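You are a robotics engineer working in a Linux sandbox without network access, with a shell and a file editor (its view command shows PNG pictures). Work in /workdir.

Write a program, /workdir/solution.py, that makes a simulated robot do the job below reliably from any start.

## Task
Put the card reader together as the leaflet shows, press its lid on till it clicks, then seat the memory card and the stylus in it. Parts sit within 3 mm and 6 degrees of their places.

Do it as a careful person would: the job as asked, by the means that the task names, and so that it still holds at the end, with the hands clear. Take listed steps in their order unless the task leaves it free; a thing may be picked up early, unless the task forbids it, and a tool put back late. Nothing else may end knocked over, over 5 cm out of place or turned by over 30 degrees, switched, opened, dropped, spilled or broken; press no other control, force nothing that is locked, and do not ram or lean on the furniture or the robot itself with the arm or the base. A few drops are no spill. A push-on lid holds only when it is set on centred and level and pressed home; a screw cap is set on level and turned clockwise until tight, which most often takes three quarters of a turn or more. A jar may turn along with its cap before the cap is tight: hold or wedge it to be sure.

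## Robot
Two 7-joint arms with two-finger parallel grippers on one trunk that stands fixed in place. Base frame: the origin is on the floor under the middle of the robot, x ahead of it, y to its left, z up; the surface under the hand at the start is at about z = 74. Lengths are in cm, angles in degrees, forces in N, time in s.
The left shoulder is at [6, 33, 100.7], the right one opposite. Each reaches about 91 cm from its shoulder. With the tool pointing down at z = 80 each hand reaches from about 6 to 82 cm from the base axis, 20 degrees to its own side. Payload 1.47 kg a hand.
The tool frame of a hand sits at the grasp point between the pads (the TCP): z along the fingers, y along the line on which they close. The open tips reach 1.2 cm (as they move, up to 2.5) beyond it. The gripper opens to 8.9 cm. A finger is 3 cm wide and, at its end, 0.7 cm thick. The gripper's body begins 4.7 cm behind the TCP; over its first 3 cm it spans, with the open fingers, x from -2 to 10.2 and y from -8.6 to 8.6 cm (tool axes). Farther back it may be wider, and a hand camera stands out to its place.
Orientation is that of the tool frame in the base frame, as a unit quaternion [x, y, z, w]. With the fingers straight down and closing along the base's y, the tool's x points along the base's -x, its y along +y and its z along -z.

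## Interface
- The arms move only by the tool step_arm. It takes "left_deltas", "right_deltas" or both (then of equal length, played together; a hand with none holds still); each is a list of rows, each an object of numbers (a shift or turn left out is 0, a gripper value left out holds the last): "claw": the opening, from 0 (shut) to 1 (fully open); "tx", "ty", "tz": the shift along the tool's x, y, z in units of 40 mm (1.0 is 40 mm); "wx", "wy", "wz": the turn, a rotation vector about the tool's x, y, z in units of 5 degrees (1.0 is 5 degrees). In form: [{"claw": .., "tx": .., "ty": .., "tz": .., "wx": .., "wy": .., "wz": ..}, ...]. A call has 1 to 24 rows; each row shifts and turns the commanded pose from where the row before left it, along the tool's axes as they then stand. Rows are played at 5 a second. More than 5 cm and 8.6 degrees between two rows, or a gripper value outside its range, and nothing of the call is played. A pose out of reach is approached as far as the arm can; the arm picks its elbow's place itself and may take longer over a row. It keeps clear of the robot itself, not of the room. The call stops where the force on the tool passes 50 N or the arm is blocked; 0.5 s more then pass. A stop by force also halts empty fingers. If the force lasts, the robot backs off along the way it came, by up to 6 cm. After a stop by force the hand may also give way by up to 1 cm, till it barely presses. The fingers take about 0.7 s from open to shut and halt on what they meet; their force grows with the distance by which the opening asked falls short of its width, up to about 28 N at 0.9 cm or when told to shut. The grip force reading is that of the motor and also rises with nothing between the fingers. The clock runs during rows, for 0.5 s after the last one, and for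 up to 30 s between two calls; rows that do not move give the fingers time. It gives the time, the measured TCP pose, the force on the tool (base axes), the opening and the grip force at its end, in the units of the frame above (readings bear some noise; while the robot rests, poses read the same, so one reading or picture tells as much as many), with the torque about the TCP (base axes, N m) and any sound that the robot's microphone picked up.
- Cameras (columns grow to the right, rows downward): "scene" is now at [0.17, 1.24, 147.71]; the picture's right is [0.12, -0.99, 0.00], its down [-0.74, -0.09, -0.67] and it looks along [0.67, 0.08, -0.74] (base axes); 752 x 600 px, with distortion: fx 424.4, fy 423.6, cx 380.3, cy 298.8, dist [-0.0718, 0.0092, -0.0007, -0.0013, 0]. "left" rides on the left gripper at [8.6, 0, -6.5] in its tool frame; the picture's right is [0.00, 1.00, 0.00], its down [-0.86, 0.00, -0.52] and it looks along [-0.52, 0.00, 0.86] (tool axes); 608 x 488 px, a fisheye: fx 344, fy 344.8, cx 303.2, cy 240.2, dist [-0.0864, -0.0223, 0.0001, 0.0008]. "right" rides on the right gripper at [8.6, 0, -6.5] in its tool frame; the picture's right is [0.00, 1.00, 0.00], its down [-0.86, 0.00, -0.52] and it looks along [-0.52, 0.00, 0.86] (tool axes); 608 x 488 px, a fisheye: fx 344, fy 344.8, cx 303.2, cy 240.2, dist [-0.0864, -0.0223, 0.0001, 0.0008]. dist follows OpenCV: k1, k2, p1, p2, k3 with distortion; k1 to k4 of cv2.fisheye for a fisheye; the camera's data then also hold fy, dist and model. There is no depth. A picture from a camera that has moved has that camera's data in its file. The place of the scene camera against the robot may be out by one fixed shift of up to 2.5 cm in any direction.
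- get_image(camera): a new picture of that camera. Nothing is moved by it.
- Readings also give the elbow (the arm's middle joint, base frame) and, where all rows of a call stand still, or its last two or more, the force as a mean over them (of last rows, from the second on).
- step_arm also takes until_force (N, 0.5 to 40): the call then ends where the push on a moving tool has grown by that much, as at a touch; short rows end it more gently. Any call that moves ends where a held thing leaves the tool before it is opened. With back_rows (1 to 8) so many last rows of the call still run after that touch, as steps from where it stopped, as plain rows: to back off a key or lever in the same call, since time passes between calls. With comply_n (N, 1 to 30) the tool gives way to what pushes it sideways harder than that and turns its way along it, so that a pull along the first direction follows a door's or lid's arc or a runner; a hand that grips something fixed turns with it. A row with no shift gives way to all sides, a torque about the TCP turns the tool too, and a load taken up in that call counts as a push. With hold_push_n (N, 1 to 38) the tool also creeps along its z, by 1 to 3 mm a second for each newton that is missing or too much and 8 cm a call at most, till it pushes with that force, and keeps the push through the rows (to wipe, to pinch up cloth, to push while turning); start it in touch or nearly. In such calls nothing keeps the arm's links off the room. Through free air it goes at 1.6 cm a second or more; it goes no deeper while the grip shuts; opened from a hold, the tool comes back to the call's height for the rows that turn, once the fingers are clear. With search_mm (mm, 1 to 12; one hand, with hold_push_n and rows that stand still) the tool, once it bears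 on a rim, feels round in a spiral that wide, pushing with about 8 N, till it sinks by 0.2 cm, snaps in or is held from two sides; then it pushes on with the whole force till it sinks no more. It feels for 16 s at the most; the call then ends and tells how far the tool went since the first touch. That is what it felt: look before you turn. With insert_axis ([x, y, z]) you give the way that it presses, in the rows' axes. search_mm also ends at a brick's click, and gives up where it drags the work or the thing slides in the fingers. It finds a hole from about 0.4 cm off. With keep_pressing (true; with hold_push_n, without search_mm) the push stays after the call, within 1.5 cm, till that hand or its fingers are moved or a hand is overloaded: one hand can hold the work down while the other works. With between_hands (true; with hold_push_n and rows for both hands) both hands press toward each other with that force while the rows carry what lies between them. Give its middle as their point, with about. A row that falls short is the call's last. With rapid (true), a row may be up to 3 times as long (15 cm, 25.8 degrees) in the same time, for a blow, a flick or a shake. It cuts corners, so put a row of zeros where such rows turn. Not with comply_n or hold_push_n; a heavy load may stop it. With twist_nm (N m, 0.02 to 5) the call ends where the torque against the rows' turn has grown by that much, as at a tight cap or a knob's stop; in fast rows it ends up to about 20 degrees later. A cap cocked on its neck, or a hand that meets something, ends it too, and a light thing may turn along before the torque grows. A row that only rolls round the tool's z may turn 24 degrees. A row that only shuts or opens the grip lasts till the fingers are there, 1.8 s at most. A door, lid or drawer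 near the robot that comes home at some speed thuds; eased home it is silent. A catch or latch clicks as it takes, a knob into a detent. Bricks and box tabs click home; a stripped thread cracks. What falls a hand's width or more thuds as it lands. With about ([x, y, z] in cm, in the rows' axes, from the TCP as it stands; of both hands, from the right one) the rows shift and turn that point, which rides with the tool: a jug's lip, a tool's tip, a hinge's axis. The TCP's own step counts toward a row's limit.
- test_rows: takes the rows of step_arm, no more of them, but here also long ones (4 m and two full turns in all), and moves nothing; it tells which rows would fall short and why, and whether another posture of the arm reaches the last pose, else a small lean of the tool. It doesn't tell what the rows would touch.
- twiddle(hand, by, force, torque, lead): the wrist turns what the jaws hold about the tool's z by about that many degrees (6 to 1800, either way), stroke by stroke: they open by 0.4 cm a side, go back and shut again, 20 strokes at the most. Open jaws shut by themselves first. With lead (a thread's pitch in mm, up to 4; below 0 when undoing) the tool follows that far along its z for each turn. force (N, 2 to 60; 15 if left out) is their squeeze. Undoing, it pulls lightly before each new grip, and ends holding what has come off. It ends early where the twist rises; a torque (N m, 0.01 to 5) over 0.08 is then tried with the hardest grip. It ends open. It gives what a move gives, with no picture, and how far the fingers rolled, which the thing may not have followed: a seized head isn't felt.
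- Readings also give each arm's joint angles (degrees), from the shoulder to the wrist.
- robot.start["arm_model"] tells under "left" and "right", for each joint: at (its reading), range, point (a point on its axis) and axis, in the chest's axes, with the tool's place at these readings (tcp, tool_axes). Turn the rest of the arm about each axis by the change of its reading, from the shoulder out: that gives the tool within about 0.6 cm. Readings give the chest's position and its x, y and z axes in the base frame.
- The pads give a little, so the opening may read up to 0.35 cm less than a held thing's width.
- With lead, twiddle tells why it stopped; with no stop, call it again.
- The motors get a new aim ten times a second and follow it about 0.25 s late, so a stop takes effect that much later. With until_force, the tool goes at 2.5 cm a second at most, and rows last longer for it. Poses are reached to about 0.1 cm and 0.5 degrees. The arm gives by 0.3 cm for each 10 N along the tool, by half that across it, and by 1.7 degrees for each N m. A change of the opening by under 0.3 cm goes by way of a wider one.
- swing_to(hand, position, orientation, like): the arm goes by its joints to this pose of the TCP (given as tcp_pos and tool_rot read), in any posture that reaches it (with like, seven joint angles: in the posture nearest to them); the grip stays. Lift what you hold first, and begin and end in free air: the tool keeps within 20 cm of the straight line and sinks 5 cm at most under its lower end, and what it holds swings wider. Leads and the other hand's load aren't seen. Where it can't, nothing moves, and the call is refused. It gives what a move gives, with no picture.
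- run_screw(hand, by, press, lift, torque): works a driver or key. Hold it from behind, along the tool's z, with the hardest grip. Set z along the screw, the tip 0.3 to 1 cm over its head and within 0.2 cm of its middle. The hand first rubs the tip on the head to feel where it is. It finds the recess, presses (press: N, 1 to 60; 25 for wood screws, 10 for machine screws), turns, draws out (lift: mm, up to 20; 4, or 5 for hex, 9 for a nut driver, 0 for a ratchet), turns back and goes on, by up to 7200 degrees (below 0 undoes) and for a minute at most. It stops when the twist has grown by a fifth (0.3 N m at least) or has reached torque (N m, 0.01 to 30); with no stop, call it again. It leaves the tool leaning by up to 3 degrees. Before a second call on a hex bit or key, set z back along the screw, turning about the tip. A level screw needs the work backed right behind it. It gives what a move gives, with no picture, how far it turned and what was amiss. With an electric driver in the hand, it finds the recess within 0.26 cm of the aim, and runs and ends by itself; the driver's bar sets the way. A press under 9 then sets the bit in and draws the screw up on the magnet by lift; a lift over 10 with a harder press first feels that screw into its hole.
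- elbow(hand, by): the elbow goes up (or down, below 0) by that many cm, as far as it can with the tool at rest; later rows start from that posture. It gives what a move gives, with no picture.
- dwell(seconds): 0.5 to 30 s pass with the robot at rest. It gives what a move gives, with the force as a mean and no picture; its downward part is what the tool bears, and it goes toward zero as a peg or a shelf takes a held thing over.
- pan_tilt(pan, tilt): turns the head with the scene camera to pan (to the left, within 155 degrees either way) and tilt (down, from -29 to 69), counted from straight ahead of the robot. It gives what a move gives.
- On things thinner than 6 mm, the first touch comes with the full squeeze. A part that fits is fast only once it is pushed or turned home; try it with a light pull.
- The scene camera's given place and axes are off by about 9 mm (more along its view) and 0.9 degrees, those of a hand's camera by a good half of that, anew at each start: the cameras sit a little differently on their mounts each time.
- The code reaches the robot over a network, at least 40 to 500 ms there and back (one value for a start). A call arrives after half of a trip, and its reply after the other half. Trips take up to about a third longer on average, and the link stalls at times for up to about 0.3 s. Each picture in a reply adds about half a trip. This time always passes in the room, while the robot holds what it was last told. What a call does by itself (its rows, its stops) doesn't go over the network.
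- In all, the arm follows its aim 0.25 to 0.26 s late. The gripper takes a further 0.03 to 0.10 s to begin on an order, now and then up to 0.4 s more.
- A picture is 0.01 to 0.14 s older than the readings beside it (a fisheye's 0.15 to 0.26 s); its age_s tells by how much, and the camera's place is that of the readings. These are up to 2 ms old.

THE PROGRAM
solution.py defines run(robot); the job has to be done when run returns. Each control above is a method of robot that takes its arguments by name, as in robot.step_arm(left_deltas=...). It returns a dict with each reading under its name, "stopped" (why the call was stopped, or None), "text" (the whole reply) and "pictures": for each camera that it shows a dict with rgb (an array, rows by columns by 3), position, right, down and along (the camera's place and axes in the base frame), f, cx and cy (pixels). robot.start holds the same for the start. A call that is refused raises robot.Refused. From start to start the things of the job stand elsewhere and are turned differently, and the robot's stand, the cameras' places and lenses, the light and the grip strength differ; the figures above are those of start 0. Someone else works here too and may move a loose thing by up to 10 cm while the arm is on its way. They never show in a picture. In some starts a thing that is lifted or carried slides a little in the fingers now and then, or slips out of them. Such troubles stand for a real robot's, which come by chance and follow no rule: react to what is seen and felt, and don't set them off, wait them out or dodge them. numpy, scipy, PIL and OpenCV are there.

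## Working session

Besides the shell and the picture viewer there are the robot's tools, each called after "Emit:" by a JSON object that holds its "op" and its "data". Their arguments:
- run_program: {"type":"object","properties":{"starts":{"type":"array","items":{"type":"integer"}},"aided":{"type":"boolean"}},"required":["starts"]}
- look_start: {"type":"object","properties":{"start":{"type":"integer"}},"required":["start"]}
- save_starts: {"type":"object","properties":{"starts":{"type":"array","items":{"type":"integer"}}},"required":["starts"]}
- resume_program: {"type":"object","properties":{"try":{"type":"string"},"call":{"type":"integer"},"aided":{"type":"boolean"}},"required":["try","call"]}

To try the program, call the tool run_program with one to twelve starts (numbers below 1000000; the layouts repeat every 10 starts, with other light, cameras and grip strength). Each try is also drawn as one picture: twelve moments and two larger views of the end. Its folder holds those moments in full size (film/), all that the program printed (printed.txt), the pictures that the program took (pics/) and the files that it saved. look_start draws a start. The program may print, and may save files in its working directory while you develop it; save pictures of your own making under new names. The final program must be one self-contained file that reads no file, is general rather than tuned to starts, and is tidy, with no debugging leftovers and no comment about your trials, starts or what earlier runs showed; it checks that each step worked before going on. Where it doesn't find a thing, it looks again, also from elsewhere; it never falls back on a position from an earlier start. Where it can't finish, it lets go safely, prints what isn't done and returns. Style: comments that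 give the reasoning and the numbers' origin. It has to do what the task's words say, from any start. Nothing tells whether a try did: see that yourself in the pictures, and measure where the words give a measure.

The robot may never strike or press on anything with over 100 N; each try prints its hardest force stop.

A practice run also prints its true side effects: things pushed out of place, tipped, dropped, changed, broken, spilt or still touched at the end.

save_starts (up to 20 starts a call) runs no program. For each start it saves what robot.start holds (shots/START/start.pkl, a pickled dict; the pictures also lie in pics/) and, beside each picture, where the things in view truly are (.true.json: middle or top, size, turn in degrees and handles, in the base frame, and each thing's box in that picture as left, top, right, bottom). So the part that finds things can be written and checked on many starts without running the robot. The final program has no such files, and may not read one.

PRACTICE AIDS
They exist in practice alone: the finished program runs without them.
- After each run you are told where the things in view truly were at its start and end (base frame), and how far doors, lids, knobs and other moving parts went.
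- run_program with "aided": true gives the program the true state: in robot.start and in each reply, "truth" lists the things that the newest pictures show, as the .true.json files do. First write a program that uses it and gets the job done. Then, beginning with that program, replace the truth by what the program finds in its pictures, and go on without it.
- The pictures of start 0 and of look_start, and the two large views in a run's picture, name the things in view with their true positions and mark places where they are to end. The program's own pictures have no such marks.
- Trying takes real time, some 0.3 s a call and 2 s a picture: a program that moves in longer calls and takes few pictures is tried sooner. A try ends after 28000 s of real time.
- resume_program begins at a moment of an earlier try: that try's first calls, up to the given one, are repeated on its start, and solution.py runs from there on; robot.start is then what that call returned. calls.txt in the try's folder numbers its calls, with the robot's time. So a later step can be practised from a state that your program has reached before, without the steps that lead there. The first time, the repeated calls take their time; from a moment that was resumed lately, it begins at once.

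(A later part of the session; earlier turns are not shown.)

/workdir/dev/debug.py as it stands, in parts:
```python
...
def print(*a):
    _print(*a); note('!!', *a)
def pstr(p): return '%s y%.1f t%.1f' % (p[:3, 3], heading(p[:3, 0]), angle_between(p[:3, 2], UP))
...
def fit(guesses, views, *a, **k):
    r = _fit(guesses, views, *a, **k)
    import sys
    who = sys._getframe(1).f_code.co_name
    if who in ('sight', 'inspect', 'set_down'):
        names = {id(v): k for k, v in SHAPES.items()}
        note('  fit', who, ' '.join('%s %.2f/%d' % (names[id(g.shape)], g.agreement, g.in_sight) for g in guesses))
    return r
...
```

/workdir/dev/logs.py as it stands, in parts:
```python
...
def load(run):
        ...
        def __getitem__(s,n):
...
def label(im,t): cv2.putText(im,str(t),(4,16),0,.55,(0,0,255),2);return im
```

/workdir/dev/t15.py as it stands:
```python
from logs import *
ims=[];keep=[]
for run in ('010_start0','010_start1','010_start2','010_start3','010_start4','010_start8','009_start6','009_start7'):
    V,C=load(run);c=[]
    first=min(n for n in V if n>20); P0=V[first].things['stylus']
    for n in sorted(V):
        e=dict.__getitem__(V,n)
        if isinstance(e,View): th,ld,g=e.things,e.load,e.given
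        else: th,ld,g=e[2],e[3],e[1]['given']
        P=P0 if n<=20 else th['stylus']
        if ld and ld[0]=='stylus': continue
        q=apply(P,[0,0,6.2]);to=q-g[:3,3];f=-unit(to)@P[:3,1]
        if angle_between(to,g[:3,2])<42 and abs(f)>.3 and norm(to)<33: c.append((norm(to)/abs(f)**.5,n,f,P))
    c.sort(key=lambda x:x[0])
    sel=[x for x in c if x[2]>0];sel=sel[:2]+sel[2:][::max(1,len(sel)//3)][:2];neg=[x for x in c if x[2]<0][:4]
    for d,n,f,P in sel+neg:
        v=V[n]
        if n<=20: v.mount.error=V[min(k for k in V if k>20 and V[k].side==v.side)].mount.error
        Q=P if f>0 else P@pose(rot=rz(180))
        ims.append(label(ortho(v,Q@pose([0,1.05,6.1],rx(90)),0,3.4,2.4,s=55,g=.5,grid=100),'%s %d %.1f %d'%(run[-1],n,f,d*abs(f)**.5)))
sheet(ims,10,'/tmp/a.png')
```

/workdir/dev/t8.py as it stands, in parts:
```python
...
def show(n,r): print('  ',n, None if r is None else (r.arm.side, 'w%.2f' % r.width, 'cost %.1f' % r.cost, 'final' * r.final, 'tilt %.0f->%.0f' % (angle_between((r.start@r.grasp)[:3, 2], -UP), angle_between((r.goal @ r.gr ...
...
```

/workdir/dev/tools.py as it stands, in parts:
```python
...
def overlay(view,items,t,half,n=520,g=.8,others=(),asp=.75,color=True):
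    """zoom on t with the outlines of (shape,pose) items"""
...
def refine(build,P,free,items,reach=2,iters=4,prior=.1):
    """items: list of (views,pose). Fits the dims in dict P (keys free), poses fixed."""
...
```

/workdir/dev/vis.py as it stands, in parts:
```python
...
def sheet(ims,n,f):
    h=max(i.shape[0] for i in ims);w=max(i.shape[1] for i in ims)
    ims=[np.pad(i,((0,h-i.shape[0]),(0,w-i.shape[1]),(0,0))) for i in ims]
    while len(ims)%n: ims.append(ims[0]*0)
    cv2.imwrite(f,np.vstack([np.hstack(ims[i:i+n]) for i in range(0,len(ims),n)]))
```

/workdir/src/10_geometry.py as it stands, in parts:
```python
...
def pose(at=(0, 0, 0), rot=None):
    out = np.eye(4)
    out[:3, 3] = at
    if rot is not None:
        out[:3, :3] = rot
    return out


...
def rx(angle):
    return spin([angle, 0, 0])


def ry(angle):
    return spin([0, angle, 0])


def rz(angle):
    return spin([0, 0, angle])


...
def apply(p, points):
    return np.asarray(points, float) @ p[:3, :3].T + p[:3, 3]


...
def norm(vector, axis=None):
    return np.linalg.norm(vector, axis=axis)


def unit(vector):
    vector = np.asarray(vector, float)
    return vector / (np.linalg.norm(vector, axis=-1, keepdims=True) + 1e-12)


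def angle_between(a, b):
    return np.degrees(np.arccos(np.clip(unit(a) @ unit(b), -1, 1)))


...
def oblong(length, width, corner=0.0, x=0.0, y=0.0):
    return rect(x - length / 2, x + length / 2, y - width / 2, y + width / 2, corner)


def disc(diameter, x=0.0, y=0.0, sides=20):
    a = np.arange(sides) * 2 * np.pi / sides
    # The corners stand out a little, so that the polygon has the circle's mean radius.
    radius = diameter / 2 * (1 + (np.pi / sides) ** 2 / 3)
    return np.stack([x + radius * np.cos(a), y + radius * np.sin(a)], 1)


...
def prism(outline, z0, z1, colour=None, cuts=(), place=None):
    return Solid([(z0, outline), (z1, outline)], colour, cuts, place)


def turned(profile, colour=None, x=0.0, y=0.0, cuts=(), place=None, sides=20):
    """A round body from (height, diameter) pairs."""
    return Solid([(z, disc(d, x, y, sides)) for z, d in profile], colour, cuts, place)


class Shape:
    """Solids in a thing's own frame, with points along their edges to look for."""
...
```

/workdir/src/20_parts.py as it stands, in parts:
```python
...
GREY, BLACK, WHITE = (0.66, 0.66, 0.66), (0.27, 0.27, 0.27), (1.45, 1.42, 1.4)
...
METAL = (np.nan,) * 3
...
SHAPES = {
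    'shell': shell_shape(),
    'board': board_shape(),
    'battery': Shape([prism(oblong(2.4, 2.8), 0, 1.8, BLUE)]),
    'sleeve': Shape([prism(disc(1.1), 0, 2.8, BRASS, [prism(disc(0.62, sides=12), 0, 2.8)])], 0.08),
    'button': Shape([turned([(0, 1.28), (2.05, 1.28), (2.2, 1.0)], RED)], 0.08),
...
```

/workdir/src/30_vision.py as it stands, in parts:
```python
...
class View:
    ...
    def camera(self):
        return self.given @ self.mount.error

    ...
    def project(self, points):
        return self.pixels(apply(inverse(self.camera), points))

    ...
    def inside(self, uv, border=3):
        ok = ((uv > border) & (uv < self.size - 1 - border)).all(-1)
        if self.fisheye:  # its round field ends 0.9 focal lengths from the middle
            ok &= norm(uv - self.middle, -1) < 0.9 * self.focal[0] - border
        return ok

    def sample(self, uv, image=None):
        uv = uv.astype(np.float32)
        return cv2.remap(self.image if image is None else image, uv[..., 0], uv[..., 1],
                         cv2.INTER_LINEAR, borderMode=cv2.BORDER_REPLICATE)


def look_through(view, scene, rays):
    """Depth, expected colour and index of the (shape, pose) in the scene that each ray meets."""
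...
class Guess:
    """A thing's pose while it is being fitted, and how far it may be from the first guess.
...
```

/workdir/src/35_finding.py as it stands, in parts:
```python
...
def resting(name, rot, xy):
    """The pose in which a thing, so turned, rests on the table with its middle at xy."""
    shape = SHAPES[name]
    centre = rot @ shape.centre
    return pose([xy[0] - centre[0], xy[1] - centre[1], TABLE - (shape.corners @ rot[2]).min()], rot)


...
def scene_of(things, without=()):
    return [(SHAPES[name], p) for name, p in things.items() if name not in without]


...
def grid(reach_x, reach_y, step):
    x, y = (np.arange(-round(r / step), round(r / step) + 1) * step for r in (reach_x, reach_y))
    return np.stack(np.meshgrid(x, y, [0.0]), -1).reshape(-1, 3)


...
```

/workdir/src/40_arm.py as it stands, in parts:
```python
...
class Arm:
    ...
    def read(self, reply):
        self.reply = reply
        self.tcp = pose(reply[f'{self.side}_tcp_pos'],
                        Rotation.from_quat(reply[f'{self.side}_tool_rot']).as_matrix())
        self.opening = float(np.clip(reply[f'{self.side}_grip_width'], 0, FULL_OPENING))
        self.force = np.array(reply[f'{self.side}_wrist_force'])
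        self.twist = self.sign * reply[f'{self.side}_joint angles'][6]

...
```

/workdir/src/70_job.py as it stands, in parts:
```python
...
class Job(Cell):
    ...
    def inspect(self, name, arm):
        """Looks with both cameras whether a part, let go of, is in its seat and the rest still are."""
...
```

View /tmp/a.png

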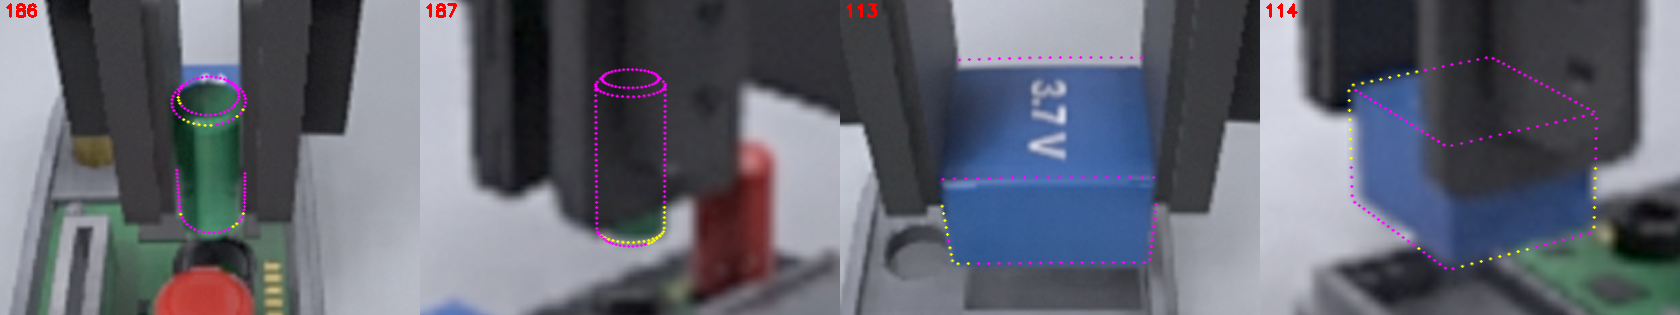

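```bash
cd /workdir; export OMP_NUM_THREADS=1; sed -i 's/V\[min(k for k in V if k>20 and V\[k\].side==v.side)\]/V[next((k for k in sorted(V) if k>20 and V[k].side==v.side),n)]/' dev/t15.py; python dev/t15.py
```

```text
Traceback (most recent call last):
  File "/workdir/dev/t15.py", line 5, in <module>
    first=min(n for n in V if n>20); P0=V[first].things['stylus']
                                        ~~~~~~~~~~~~~~~^^^^^^^^^^
KeyError: 'stylus'
```

View /tmp/a.png

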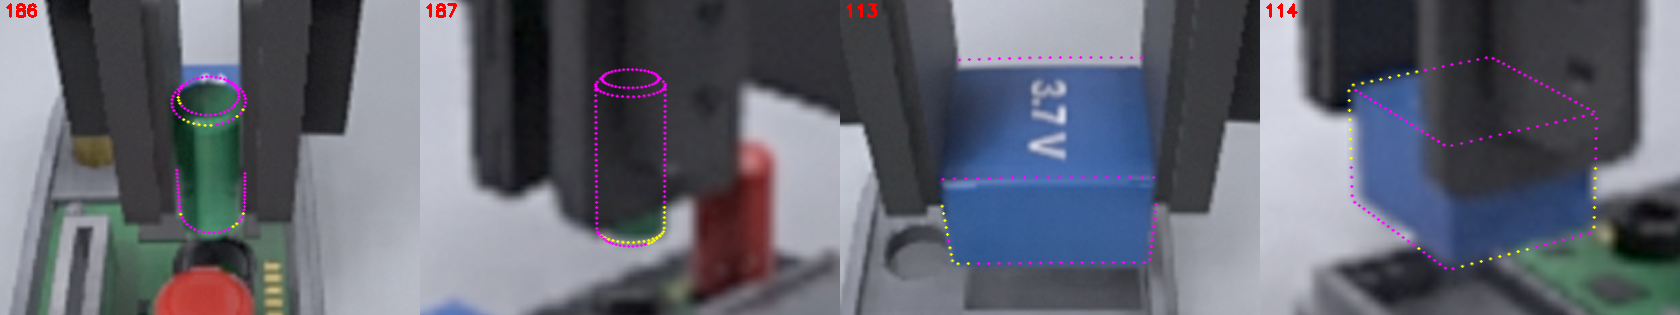

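```bash
cd /workdir; export OMP_NUM_THREADS=1; grep -E "^\[[0-9]+\]    " runs/010_start3/notes.txt | head -16 | cut -c1-100; python - <<'E'
import re
s=open('/workdir/dev/t15.py').read()
s=s.replace("first=min(n for n in V if n>20); P0=V[first].things['stylus']","first=next((n for n in sorted(V) if n>20 and 'stylus' in V[n].things),None)\n    if first is None: print('none',run); continue\n    P0=V[first].things['stylus']")
s=s.replace("P=P0 if n<=20 else th['stylus']","P=th.get('stylus',P0)")
open('/workdir/dev/t15.py','w').write(s)
E
python dev/t15.py && echo ok
```

```text
[20]     leaflet [69.68 18.88 74.  ] y-88.8 t0.0 
[20]     stand [67.55 -9.93 74.  ] y90.1 t0.0 
[20]     rack [59.02 -3.43 74.  ] y90.0 t0.0 
[20]     cradle [57.51 30.16 74.  ] y90.0 t0.0 
[20]     card holder [67.04  1.57 74.  ] y89.9 t0.0 
[20]     lid [58.64  6.52 74.  ] y173.6 t0.0 
[20]     battery [60.04 14.13 74.  ] y89.2 t0.0 
[20]     board [59.01 26.35 74.58] y31.5 t15.8 
[20]     button [42.94  5.61 74.  ] y-5.4 t0.0 
[20]     pipe [56.55 -1.41 74.  ] y13.4 t0.0 
[20]     card [67.    1.62 74.45] y-90.6 t1.3 
[20]     sleeve [59.33 18.98 74.  ] y-15.2 t0.0 
[20]     stylus [67.15 -5.36 74.05] y-12.8 t0.2 
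[20]     shell [ 48.82 -14.03  74.  ] y11.7 t0.0 
[20]    lost set() cpu 49
[32]    stop {'until_force': 3.0} [44.8  -7.11 76.93] F [0.5, -1.0, 0.2] w 5.02 stopped in row 12 (l
ok
```

View /tmp/a.png

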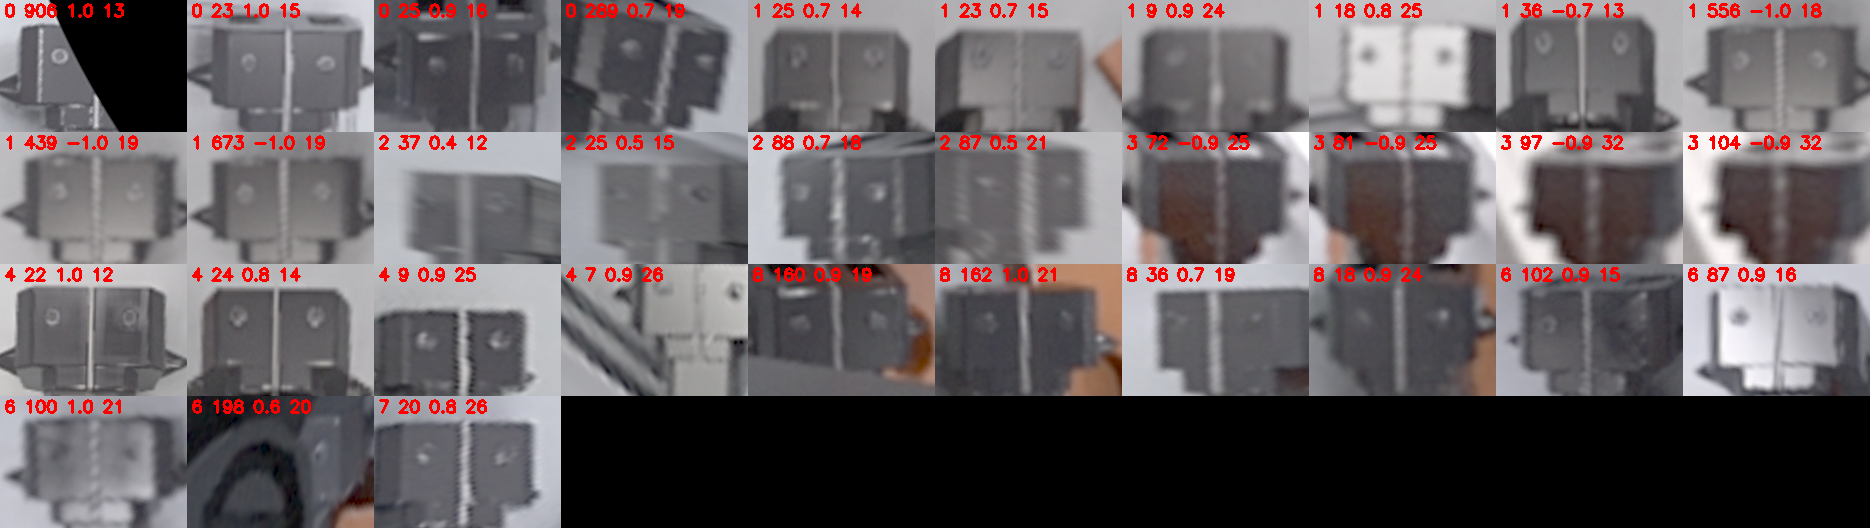

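```bash
cd /workdir/dev; export OMP_NUM_THREADS=1; cat > t16.py <<'E'
from logs import *
def screws(view,q):
    x,z=np.meshgrid(np.arange(-1,1.01,.05),np.arange(5.55,6.71,.05))
    pts=apply(q,np.stack([x,0*x+1.05,z],-1))
    light=np.log(view.sample(view.project(pts)).mean(-1)+.05)
    light=light-np.median(light,0)
    marks=(cv2.GaussianBlur(light,(0,0),1)-cv2.GaussianBlur(light,(0,0),4))**2
    at=np.abs(np.abs(x)-.7)<.22
    a=np.sqrt(marks[at&(np.abs(z-6.38)<.22)].mean());b=np.sqrt(marks[at&(np.abs(z-5.85)<.22)].mean())
    return a,b
for run in ('010_start0','010_start1','010_start2','010_start3','010_start4','010_start8','009_start6'):
    V,C=load(run);out=[]
    for n in sorted(V):
        if n<=20 or n>330: continue
        e=dict.__getitem__(V,n)
        th,ld,g=e[2],e[3],e[1]['given']
        if 'stylus' not in th or ld and ld[0]=='stylus': continue
        P=th['stylus'];q=apply(P,[0,0,6.2]);to=q-g[:3,3];f=-unit(to)@P[:3,1]
        if angle_between(to,g[:3,2])<42 and abs(f)>.5 and norm(to)<33:
            v=V[n];others=scene_of(th,['stylus'])
            gs=Guess(SHAPES['stylus'],P,[.3,.3,.3,3,3,3]);fit([gs],[v],(4,2,1.5),others);P=gs.pose
            Q=P if f>0 else P@pose(rot=rz(180))
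            pts=apply(Q,grid(1,.5,.5)@rx(90).T+[0,1.05,6.1]);t=pts-v.camera[:3,3]
            if not ((look_through(v,others+v.hand,unit(t))[0]>norm(t,1))&v.inside(v.project(pts))).all(): continue
            a,b=screws(v,Q);out.append('%d f%.1f d%.0f ag%.2f: %.3f/%.3f=%.1f'%(n,f,norm(to),gs.agreement,a,b,a/(b+.002)))
    print(run,*out,sep='\n   ')
E
cd ..; python dev/t16.py
```

```text
010_start0
   23 f1.0 d16 ag0.65: 0.085/0.049=1.7
   25 f0.9 d17 ag0.42: 0.214/0.066=3.1
   37 f0.9 d17 ag0.69: 0.102/0.032=3.0
   76 f0.6 d24 ag0.70: 0.085/0.046=1.8
   123 f0.6 d21 ag0.68: 0.089/0.040=2.1
   130 f0.8 d17 ag0.35: 0.075/0.047=1.5
   153 f0.5 d27 ag0.80: 0.071/0.036=1.9
   203 f0.5 d23 ag0.50: 0.055/0.050=1.0
   205 f0.6 d19 ag0.52: 0.144/0.035=3.9
   216 f0.7 d18 ag0.50: 0.185/0.047=3.8
   223 f0.7 d18 ag0.50: 0.202/0.053=3.7
   236 f0.6 d23 ag0.65: 0.086/0.021=3.7
   248 f0.7 d18 ag0.50: 0.188/0.048=3.7
   255 f0.7 d18 ag0.49: 0.189/0.049=3.7
   271 f0.6 d23 ag0.70: 0.077/0.055=1.3
   272 f0.8 d17 ag0.48: 0.205/0.053=3.7
   289 f0.7 d19 ag0.48: 0.202/0.046=4.2
   295 f0.6 d23 ag0.73: 0.065/0.034=1.8
   314 f0.9 d21 ag0.49: 0.166/0.031=5.1
   318 f0.8 d30 ag0.77: 0.079/0.032=2.3
   324 f0.8 d29 ag0.78: 0.145/0.044=3.2
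   326 f0.9 d24 ag0.77: 0.168/0.042=3.8
010_start1
   23 f0.7 d15 ag0.52: 0.038/0.049=0.7
   25 f0.7 d14 ag0.53: 0.080/0.026=2.9
   36 f-0.7 d13 ag0.39: 0.085/0.046=1.8
   68 f-0.8 d23 ag0.59: 0.160/0.050=3.1
   87 f-0.9 d21 ag0.67: 0.109/0.053=2.0
   114 f-0.5 d26 ag0.69: 0.100/0.069=1.4
   116 f-0.5 d25 ag0.65: 0.081/0.030=2.5
   267 f-0.8 d27 ag0.78: 0.040/0.022=1.7
   269 f-0.8 d28 ag0.76: 0.045/0.013=2.9
   283 f-1.0 d19 ag0.68: 0.078/0.046=1.6
   322 f-1.0 d19 ag0.70: 0.078/0.039=1.9
010_start2
   79 f0.6 d23 ag0.77: 0.075/0.020=3.4
   87 f0.5 d22 ag0.73: 0.079/0.013=5.4
   88 f0.7 d19 ag0.68: 0.117/0.075=1.5
   94 f0.6 d23 ag0.71: 0.044/0.016=2.5
   95 f0.7 d19 ag0.71: 0.117/0.075=1.5
010_start3
   72 f-0.9 d25 ag0.74: 0.021/0.023=0.8
   81 f-0.9 d25 ag0.73: 0.024/0.022=1.0
   97 f-0.9 d33 ag0.78: 0.024/0.046=0.5
   104 f-0.9 d33 ag0.76: 0.019/0.051=0.4
010_start4
   22 f1.0 d13 ag0.54: 0.072/0.077=0.9
   24 f0.8 d15 ag0.48: 0.131/0.047=2.7
010_start8
   160 f0.9 d20 ag0.41: 0.130/0.039=3.1
   162 f1.0 d21 ag0.53: 0.095/0.031=2.9
   299 f0.9 d24 ag0.53: 0.137/0.026=4.8
   313 f0.7 d20 ag0.75: 0.060/0.014=3.7
009_start6
   87 f0.9 d17 ag0.64: 0.129/0.068=1.9
   98 f0.9 d22 ag0.65: 0.134/0.034=3.7
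   100 f1.0 d22 ag0.68: 0.087/0.044=1.9
   102 f0.9 d16 ag0.67: 0.067/0.055=1.2
   104 f0.8 d19 ag0.71: 0.187/0.038=4.7
   127 f0.6 d24 ag0.81: 0.084/0.024=3.3
   155 f0.9 d23 ag0.67: 0.071/0.016=3.9
   159 f0.5 d30 ag0.73: 0.069/0.019=3.3
   223 f0.7 d21 ag0.65: 0.122/0.043=2.7
   236 f1.0 d22 ag0.66: 0.077/0.017=4.0
```

```bash
cd /workdir/dev; export OMP_NUM_THREADS=1; cat > t17.py <<'E'
from logs import *
ims=[]
for run,ns in (('010_start0',(37,272,314)),('010_start1',(36,283)),('010_start2',(37,88)),('010_start4',(22,))):
    V,C=load(run)
    for n in ns:
        v=V[n];g=Guess(SHAPES['stylus'],v.things['stylus'],[.3,.3,.03,1,1,3]);fit([g],[v],(4,2,1.5))
        ims.append(label(overlay(v,[(g.shape,g.pose)],apply(g.pose,[0,0,4.6]),4.2,n=470,g=.55,asp=1),'%d %.2f'%(n,g.agreement)))
sheet(ims,4,'/tmp/a.png')
E
cd ..; python dev/t17.py
```

```text
(no output)
```

View /tmp/a.png

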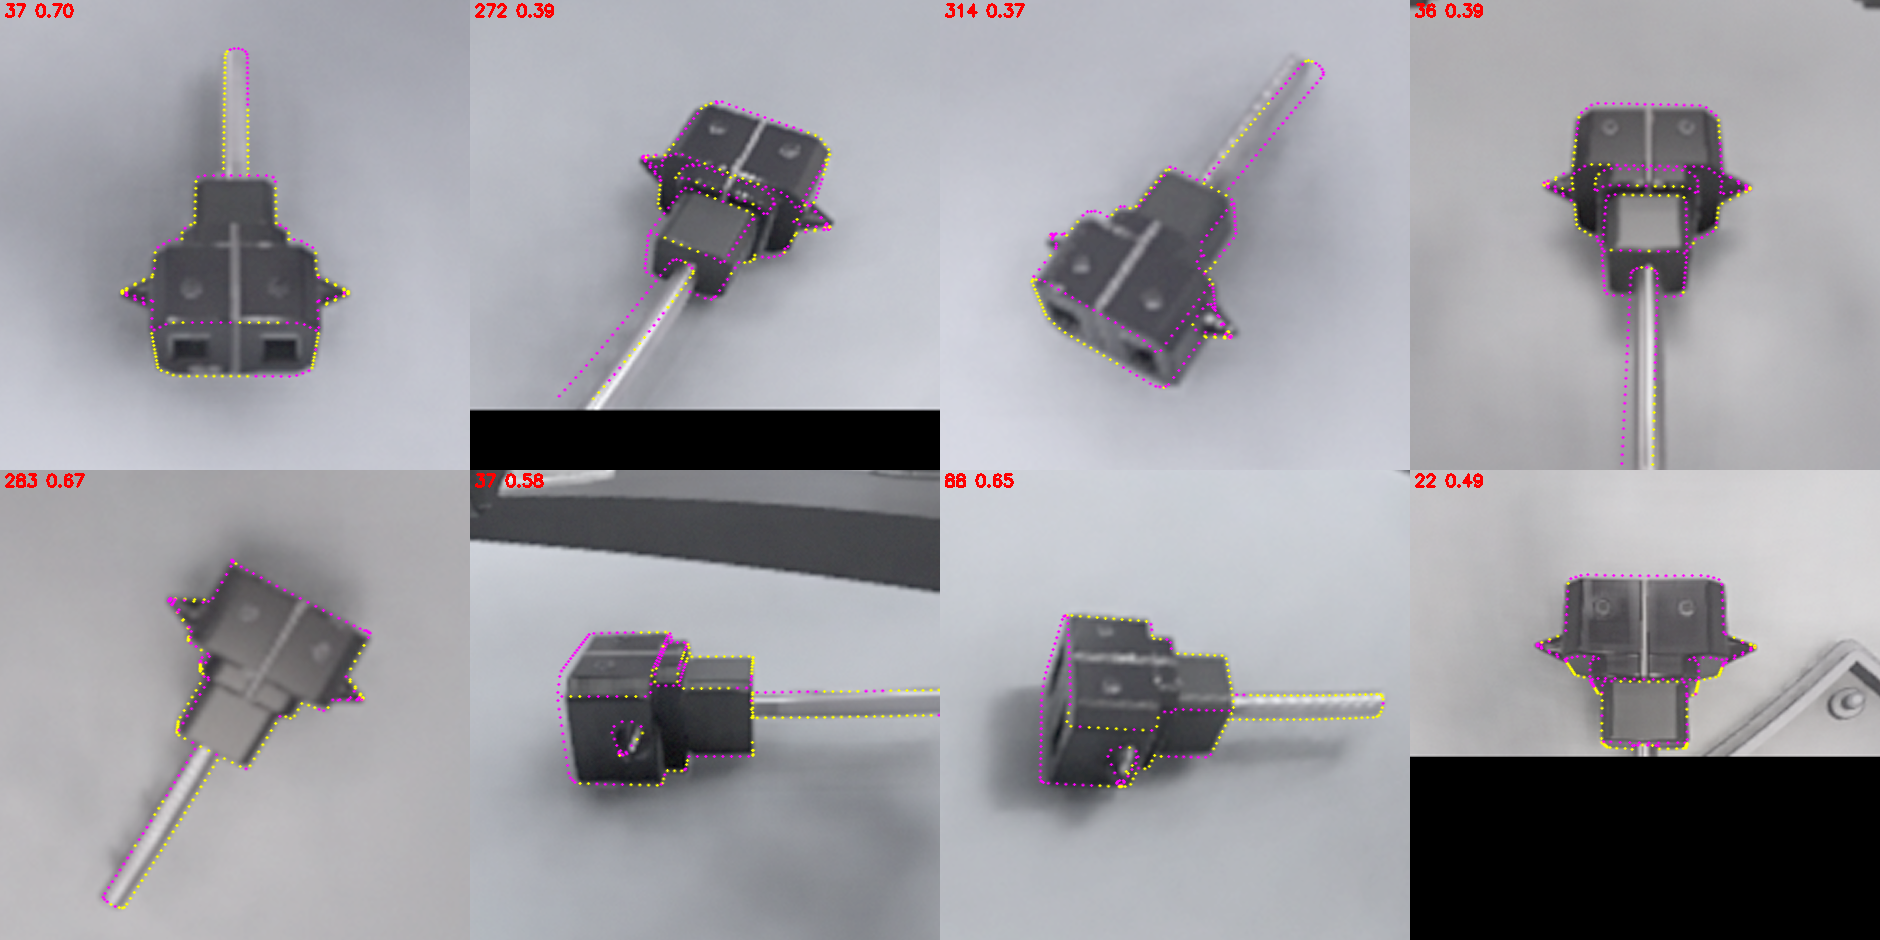

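```bash
cd /workdir/dev; export OMP_NUM_THREADS=1; cat > t18.py <<'E'
from logs import *
def build(d=.45,z1=3.75,nx=1.4,ny=1.4,nc=.08,z2=4.95,cx=1.8,cy=1.9,cc=.2,z3=5.33,hx=2.68,hy=2.05,hc=.3,z4=6.85,zc=5.75,dc=.65,xc=1.95,z0=0):
    cones = [turned([(hx/2, dc), (xc, 0.05)], BLACK, place=pose([0, 0, zc], ry(a)), sides=12) for a in (90, -90)]
    return Shape([prism(disc(d, sides=16), z0, z1, METAL),prism(oblong(nx, ny, nc), z1, z2, BLACK),
                  prism(oblong(cx, cy, cc), z2, z3, BLACK),prism(oblong(hx, hy, hc), z3, z4, BLACK)] + cones)
import inspect
P={k:v.default for k,v in inspect.signature(build).parameters.items()}
sets=[]
for run,ns,yaw in (('010_start0',(37,272,314,216,289,123,205,236,326,130),150),('010_start1',(36,283,68,87,114,116,267),-120),('010_start2',(37,88,79,87,94),32)):
    V,C=load(run);vs=[V[n] for n in ns];t=vs[0].truth['stylus']
    sets.append([vs,resting('stylus',rz(t['yaw'])@rx(90),t['centre'][:2])])
for it in range(5):
    sh=build(**P);items=[]
    for s in sets:
        g=Guess(sh,s[1],[.3,.3,.1,1,1,.5]);fit([g],s[0],(3,2,1.5));s[1]=g.pose
        ag=[]
        for v in s[0]:
            h=Guess(sh,g.pose,[.05,.05,.05,.2,.2,.2]);fit([h],[v],(2,1.5));items.append(([v],h.pose));ag.append(h.agreement)
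        print(pstr(g.pose),'%.2f'%g.agreement,np.round(ag,2))
    P=refine(build,P,[k for k in P if k!='z1'],items,iters=2);show(P)
ims=[]
for (v,),p in items[:4]+items[10:13]+items[17:18]: ims.append(label(overlay(v,[(build(**P),p)],apply(p,[0,0,3.9]),4.6,n=470,g=.55,asp=1),'%d'%v.n))
sheet(ims,4,'/tmp/a.png')
E
cd ..; python dev/t18.py | tail -8
```

```text
[ 40.399 -15.813  74.986] yaw 150.22 tilt 89.10 0.68 [0.83 0.72 0.66 0.77 0.77 0.82 0.82 0.82 0.79 0.73]
[43.804 18.438 75.134] yaw -119.71 tilt 90.48 0.56 [0.37 0.82 0.58 0.6  0.72 0.74 0.8 ]
[43.815 19.986 75.007] yaw 31.96 tilt 89.41 0.66 [0.8  0.75 0.83 0.8  0.76]
d=0.396, z1=3.750, nx=1.369, ny=1.363, nc=0.083, z2=4.944, cx=1.750, cy=1.932, cc=0.176, z3=5.389, hx=2.747, hy=2.009, hc=0.248, z4=6.824, zc=5.723, dc=0.708, xc=1.967, z0=-0.024
[ 40.406 -15.815  74.972] yaw 150.28 tilt 88.95 0.68 [0.81 0.72 0.65 0.75 0.76 0.83 0.82 0.83 0.79 0.74]
[43.807 18.446 75.136] yaw -119.62 tilt 90.49 0.56 [0.38 0.83 0.59 0.59 0.72 0.74 0.8 ]
[43.816 19.986 75.003] yaw 31.97 tilt 89.36 0.65 [0.78 0.76 0.84 0.8  0.76]
d=0.385, z1=3.750, nx=1.370, ny=1.366, nc=0.084, z2=4.943, cx=1.751, cy=1.936, cc=0.178, z3=5.387, hx=2.748, hy=2.006, hc=0.247, z4=6.822, zc=5.721, dc=0.707, xc=1.967, z0=-0.023
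```

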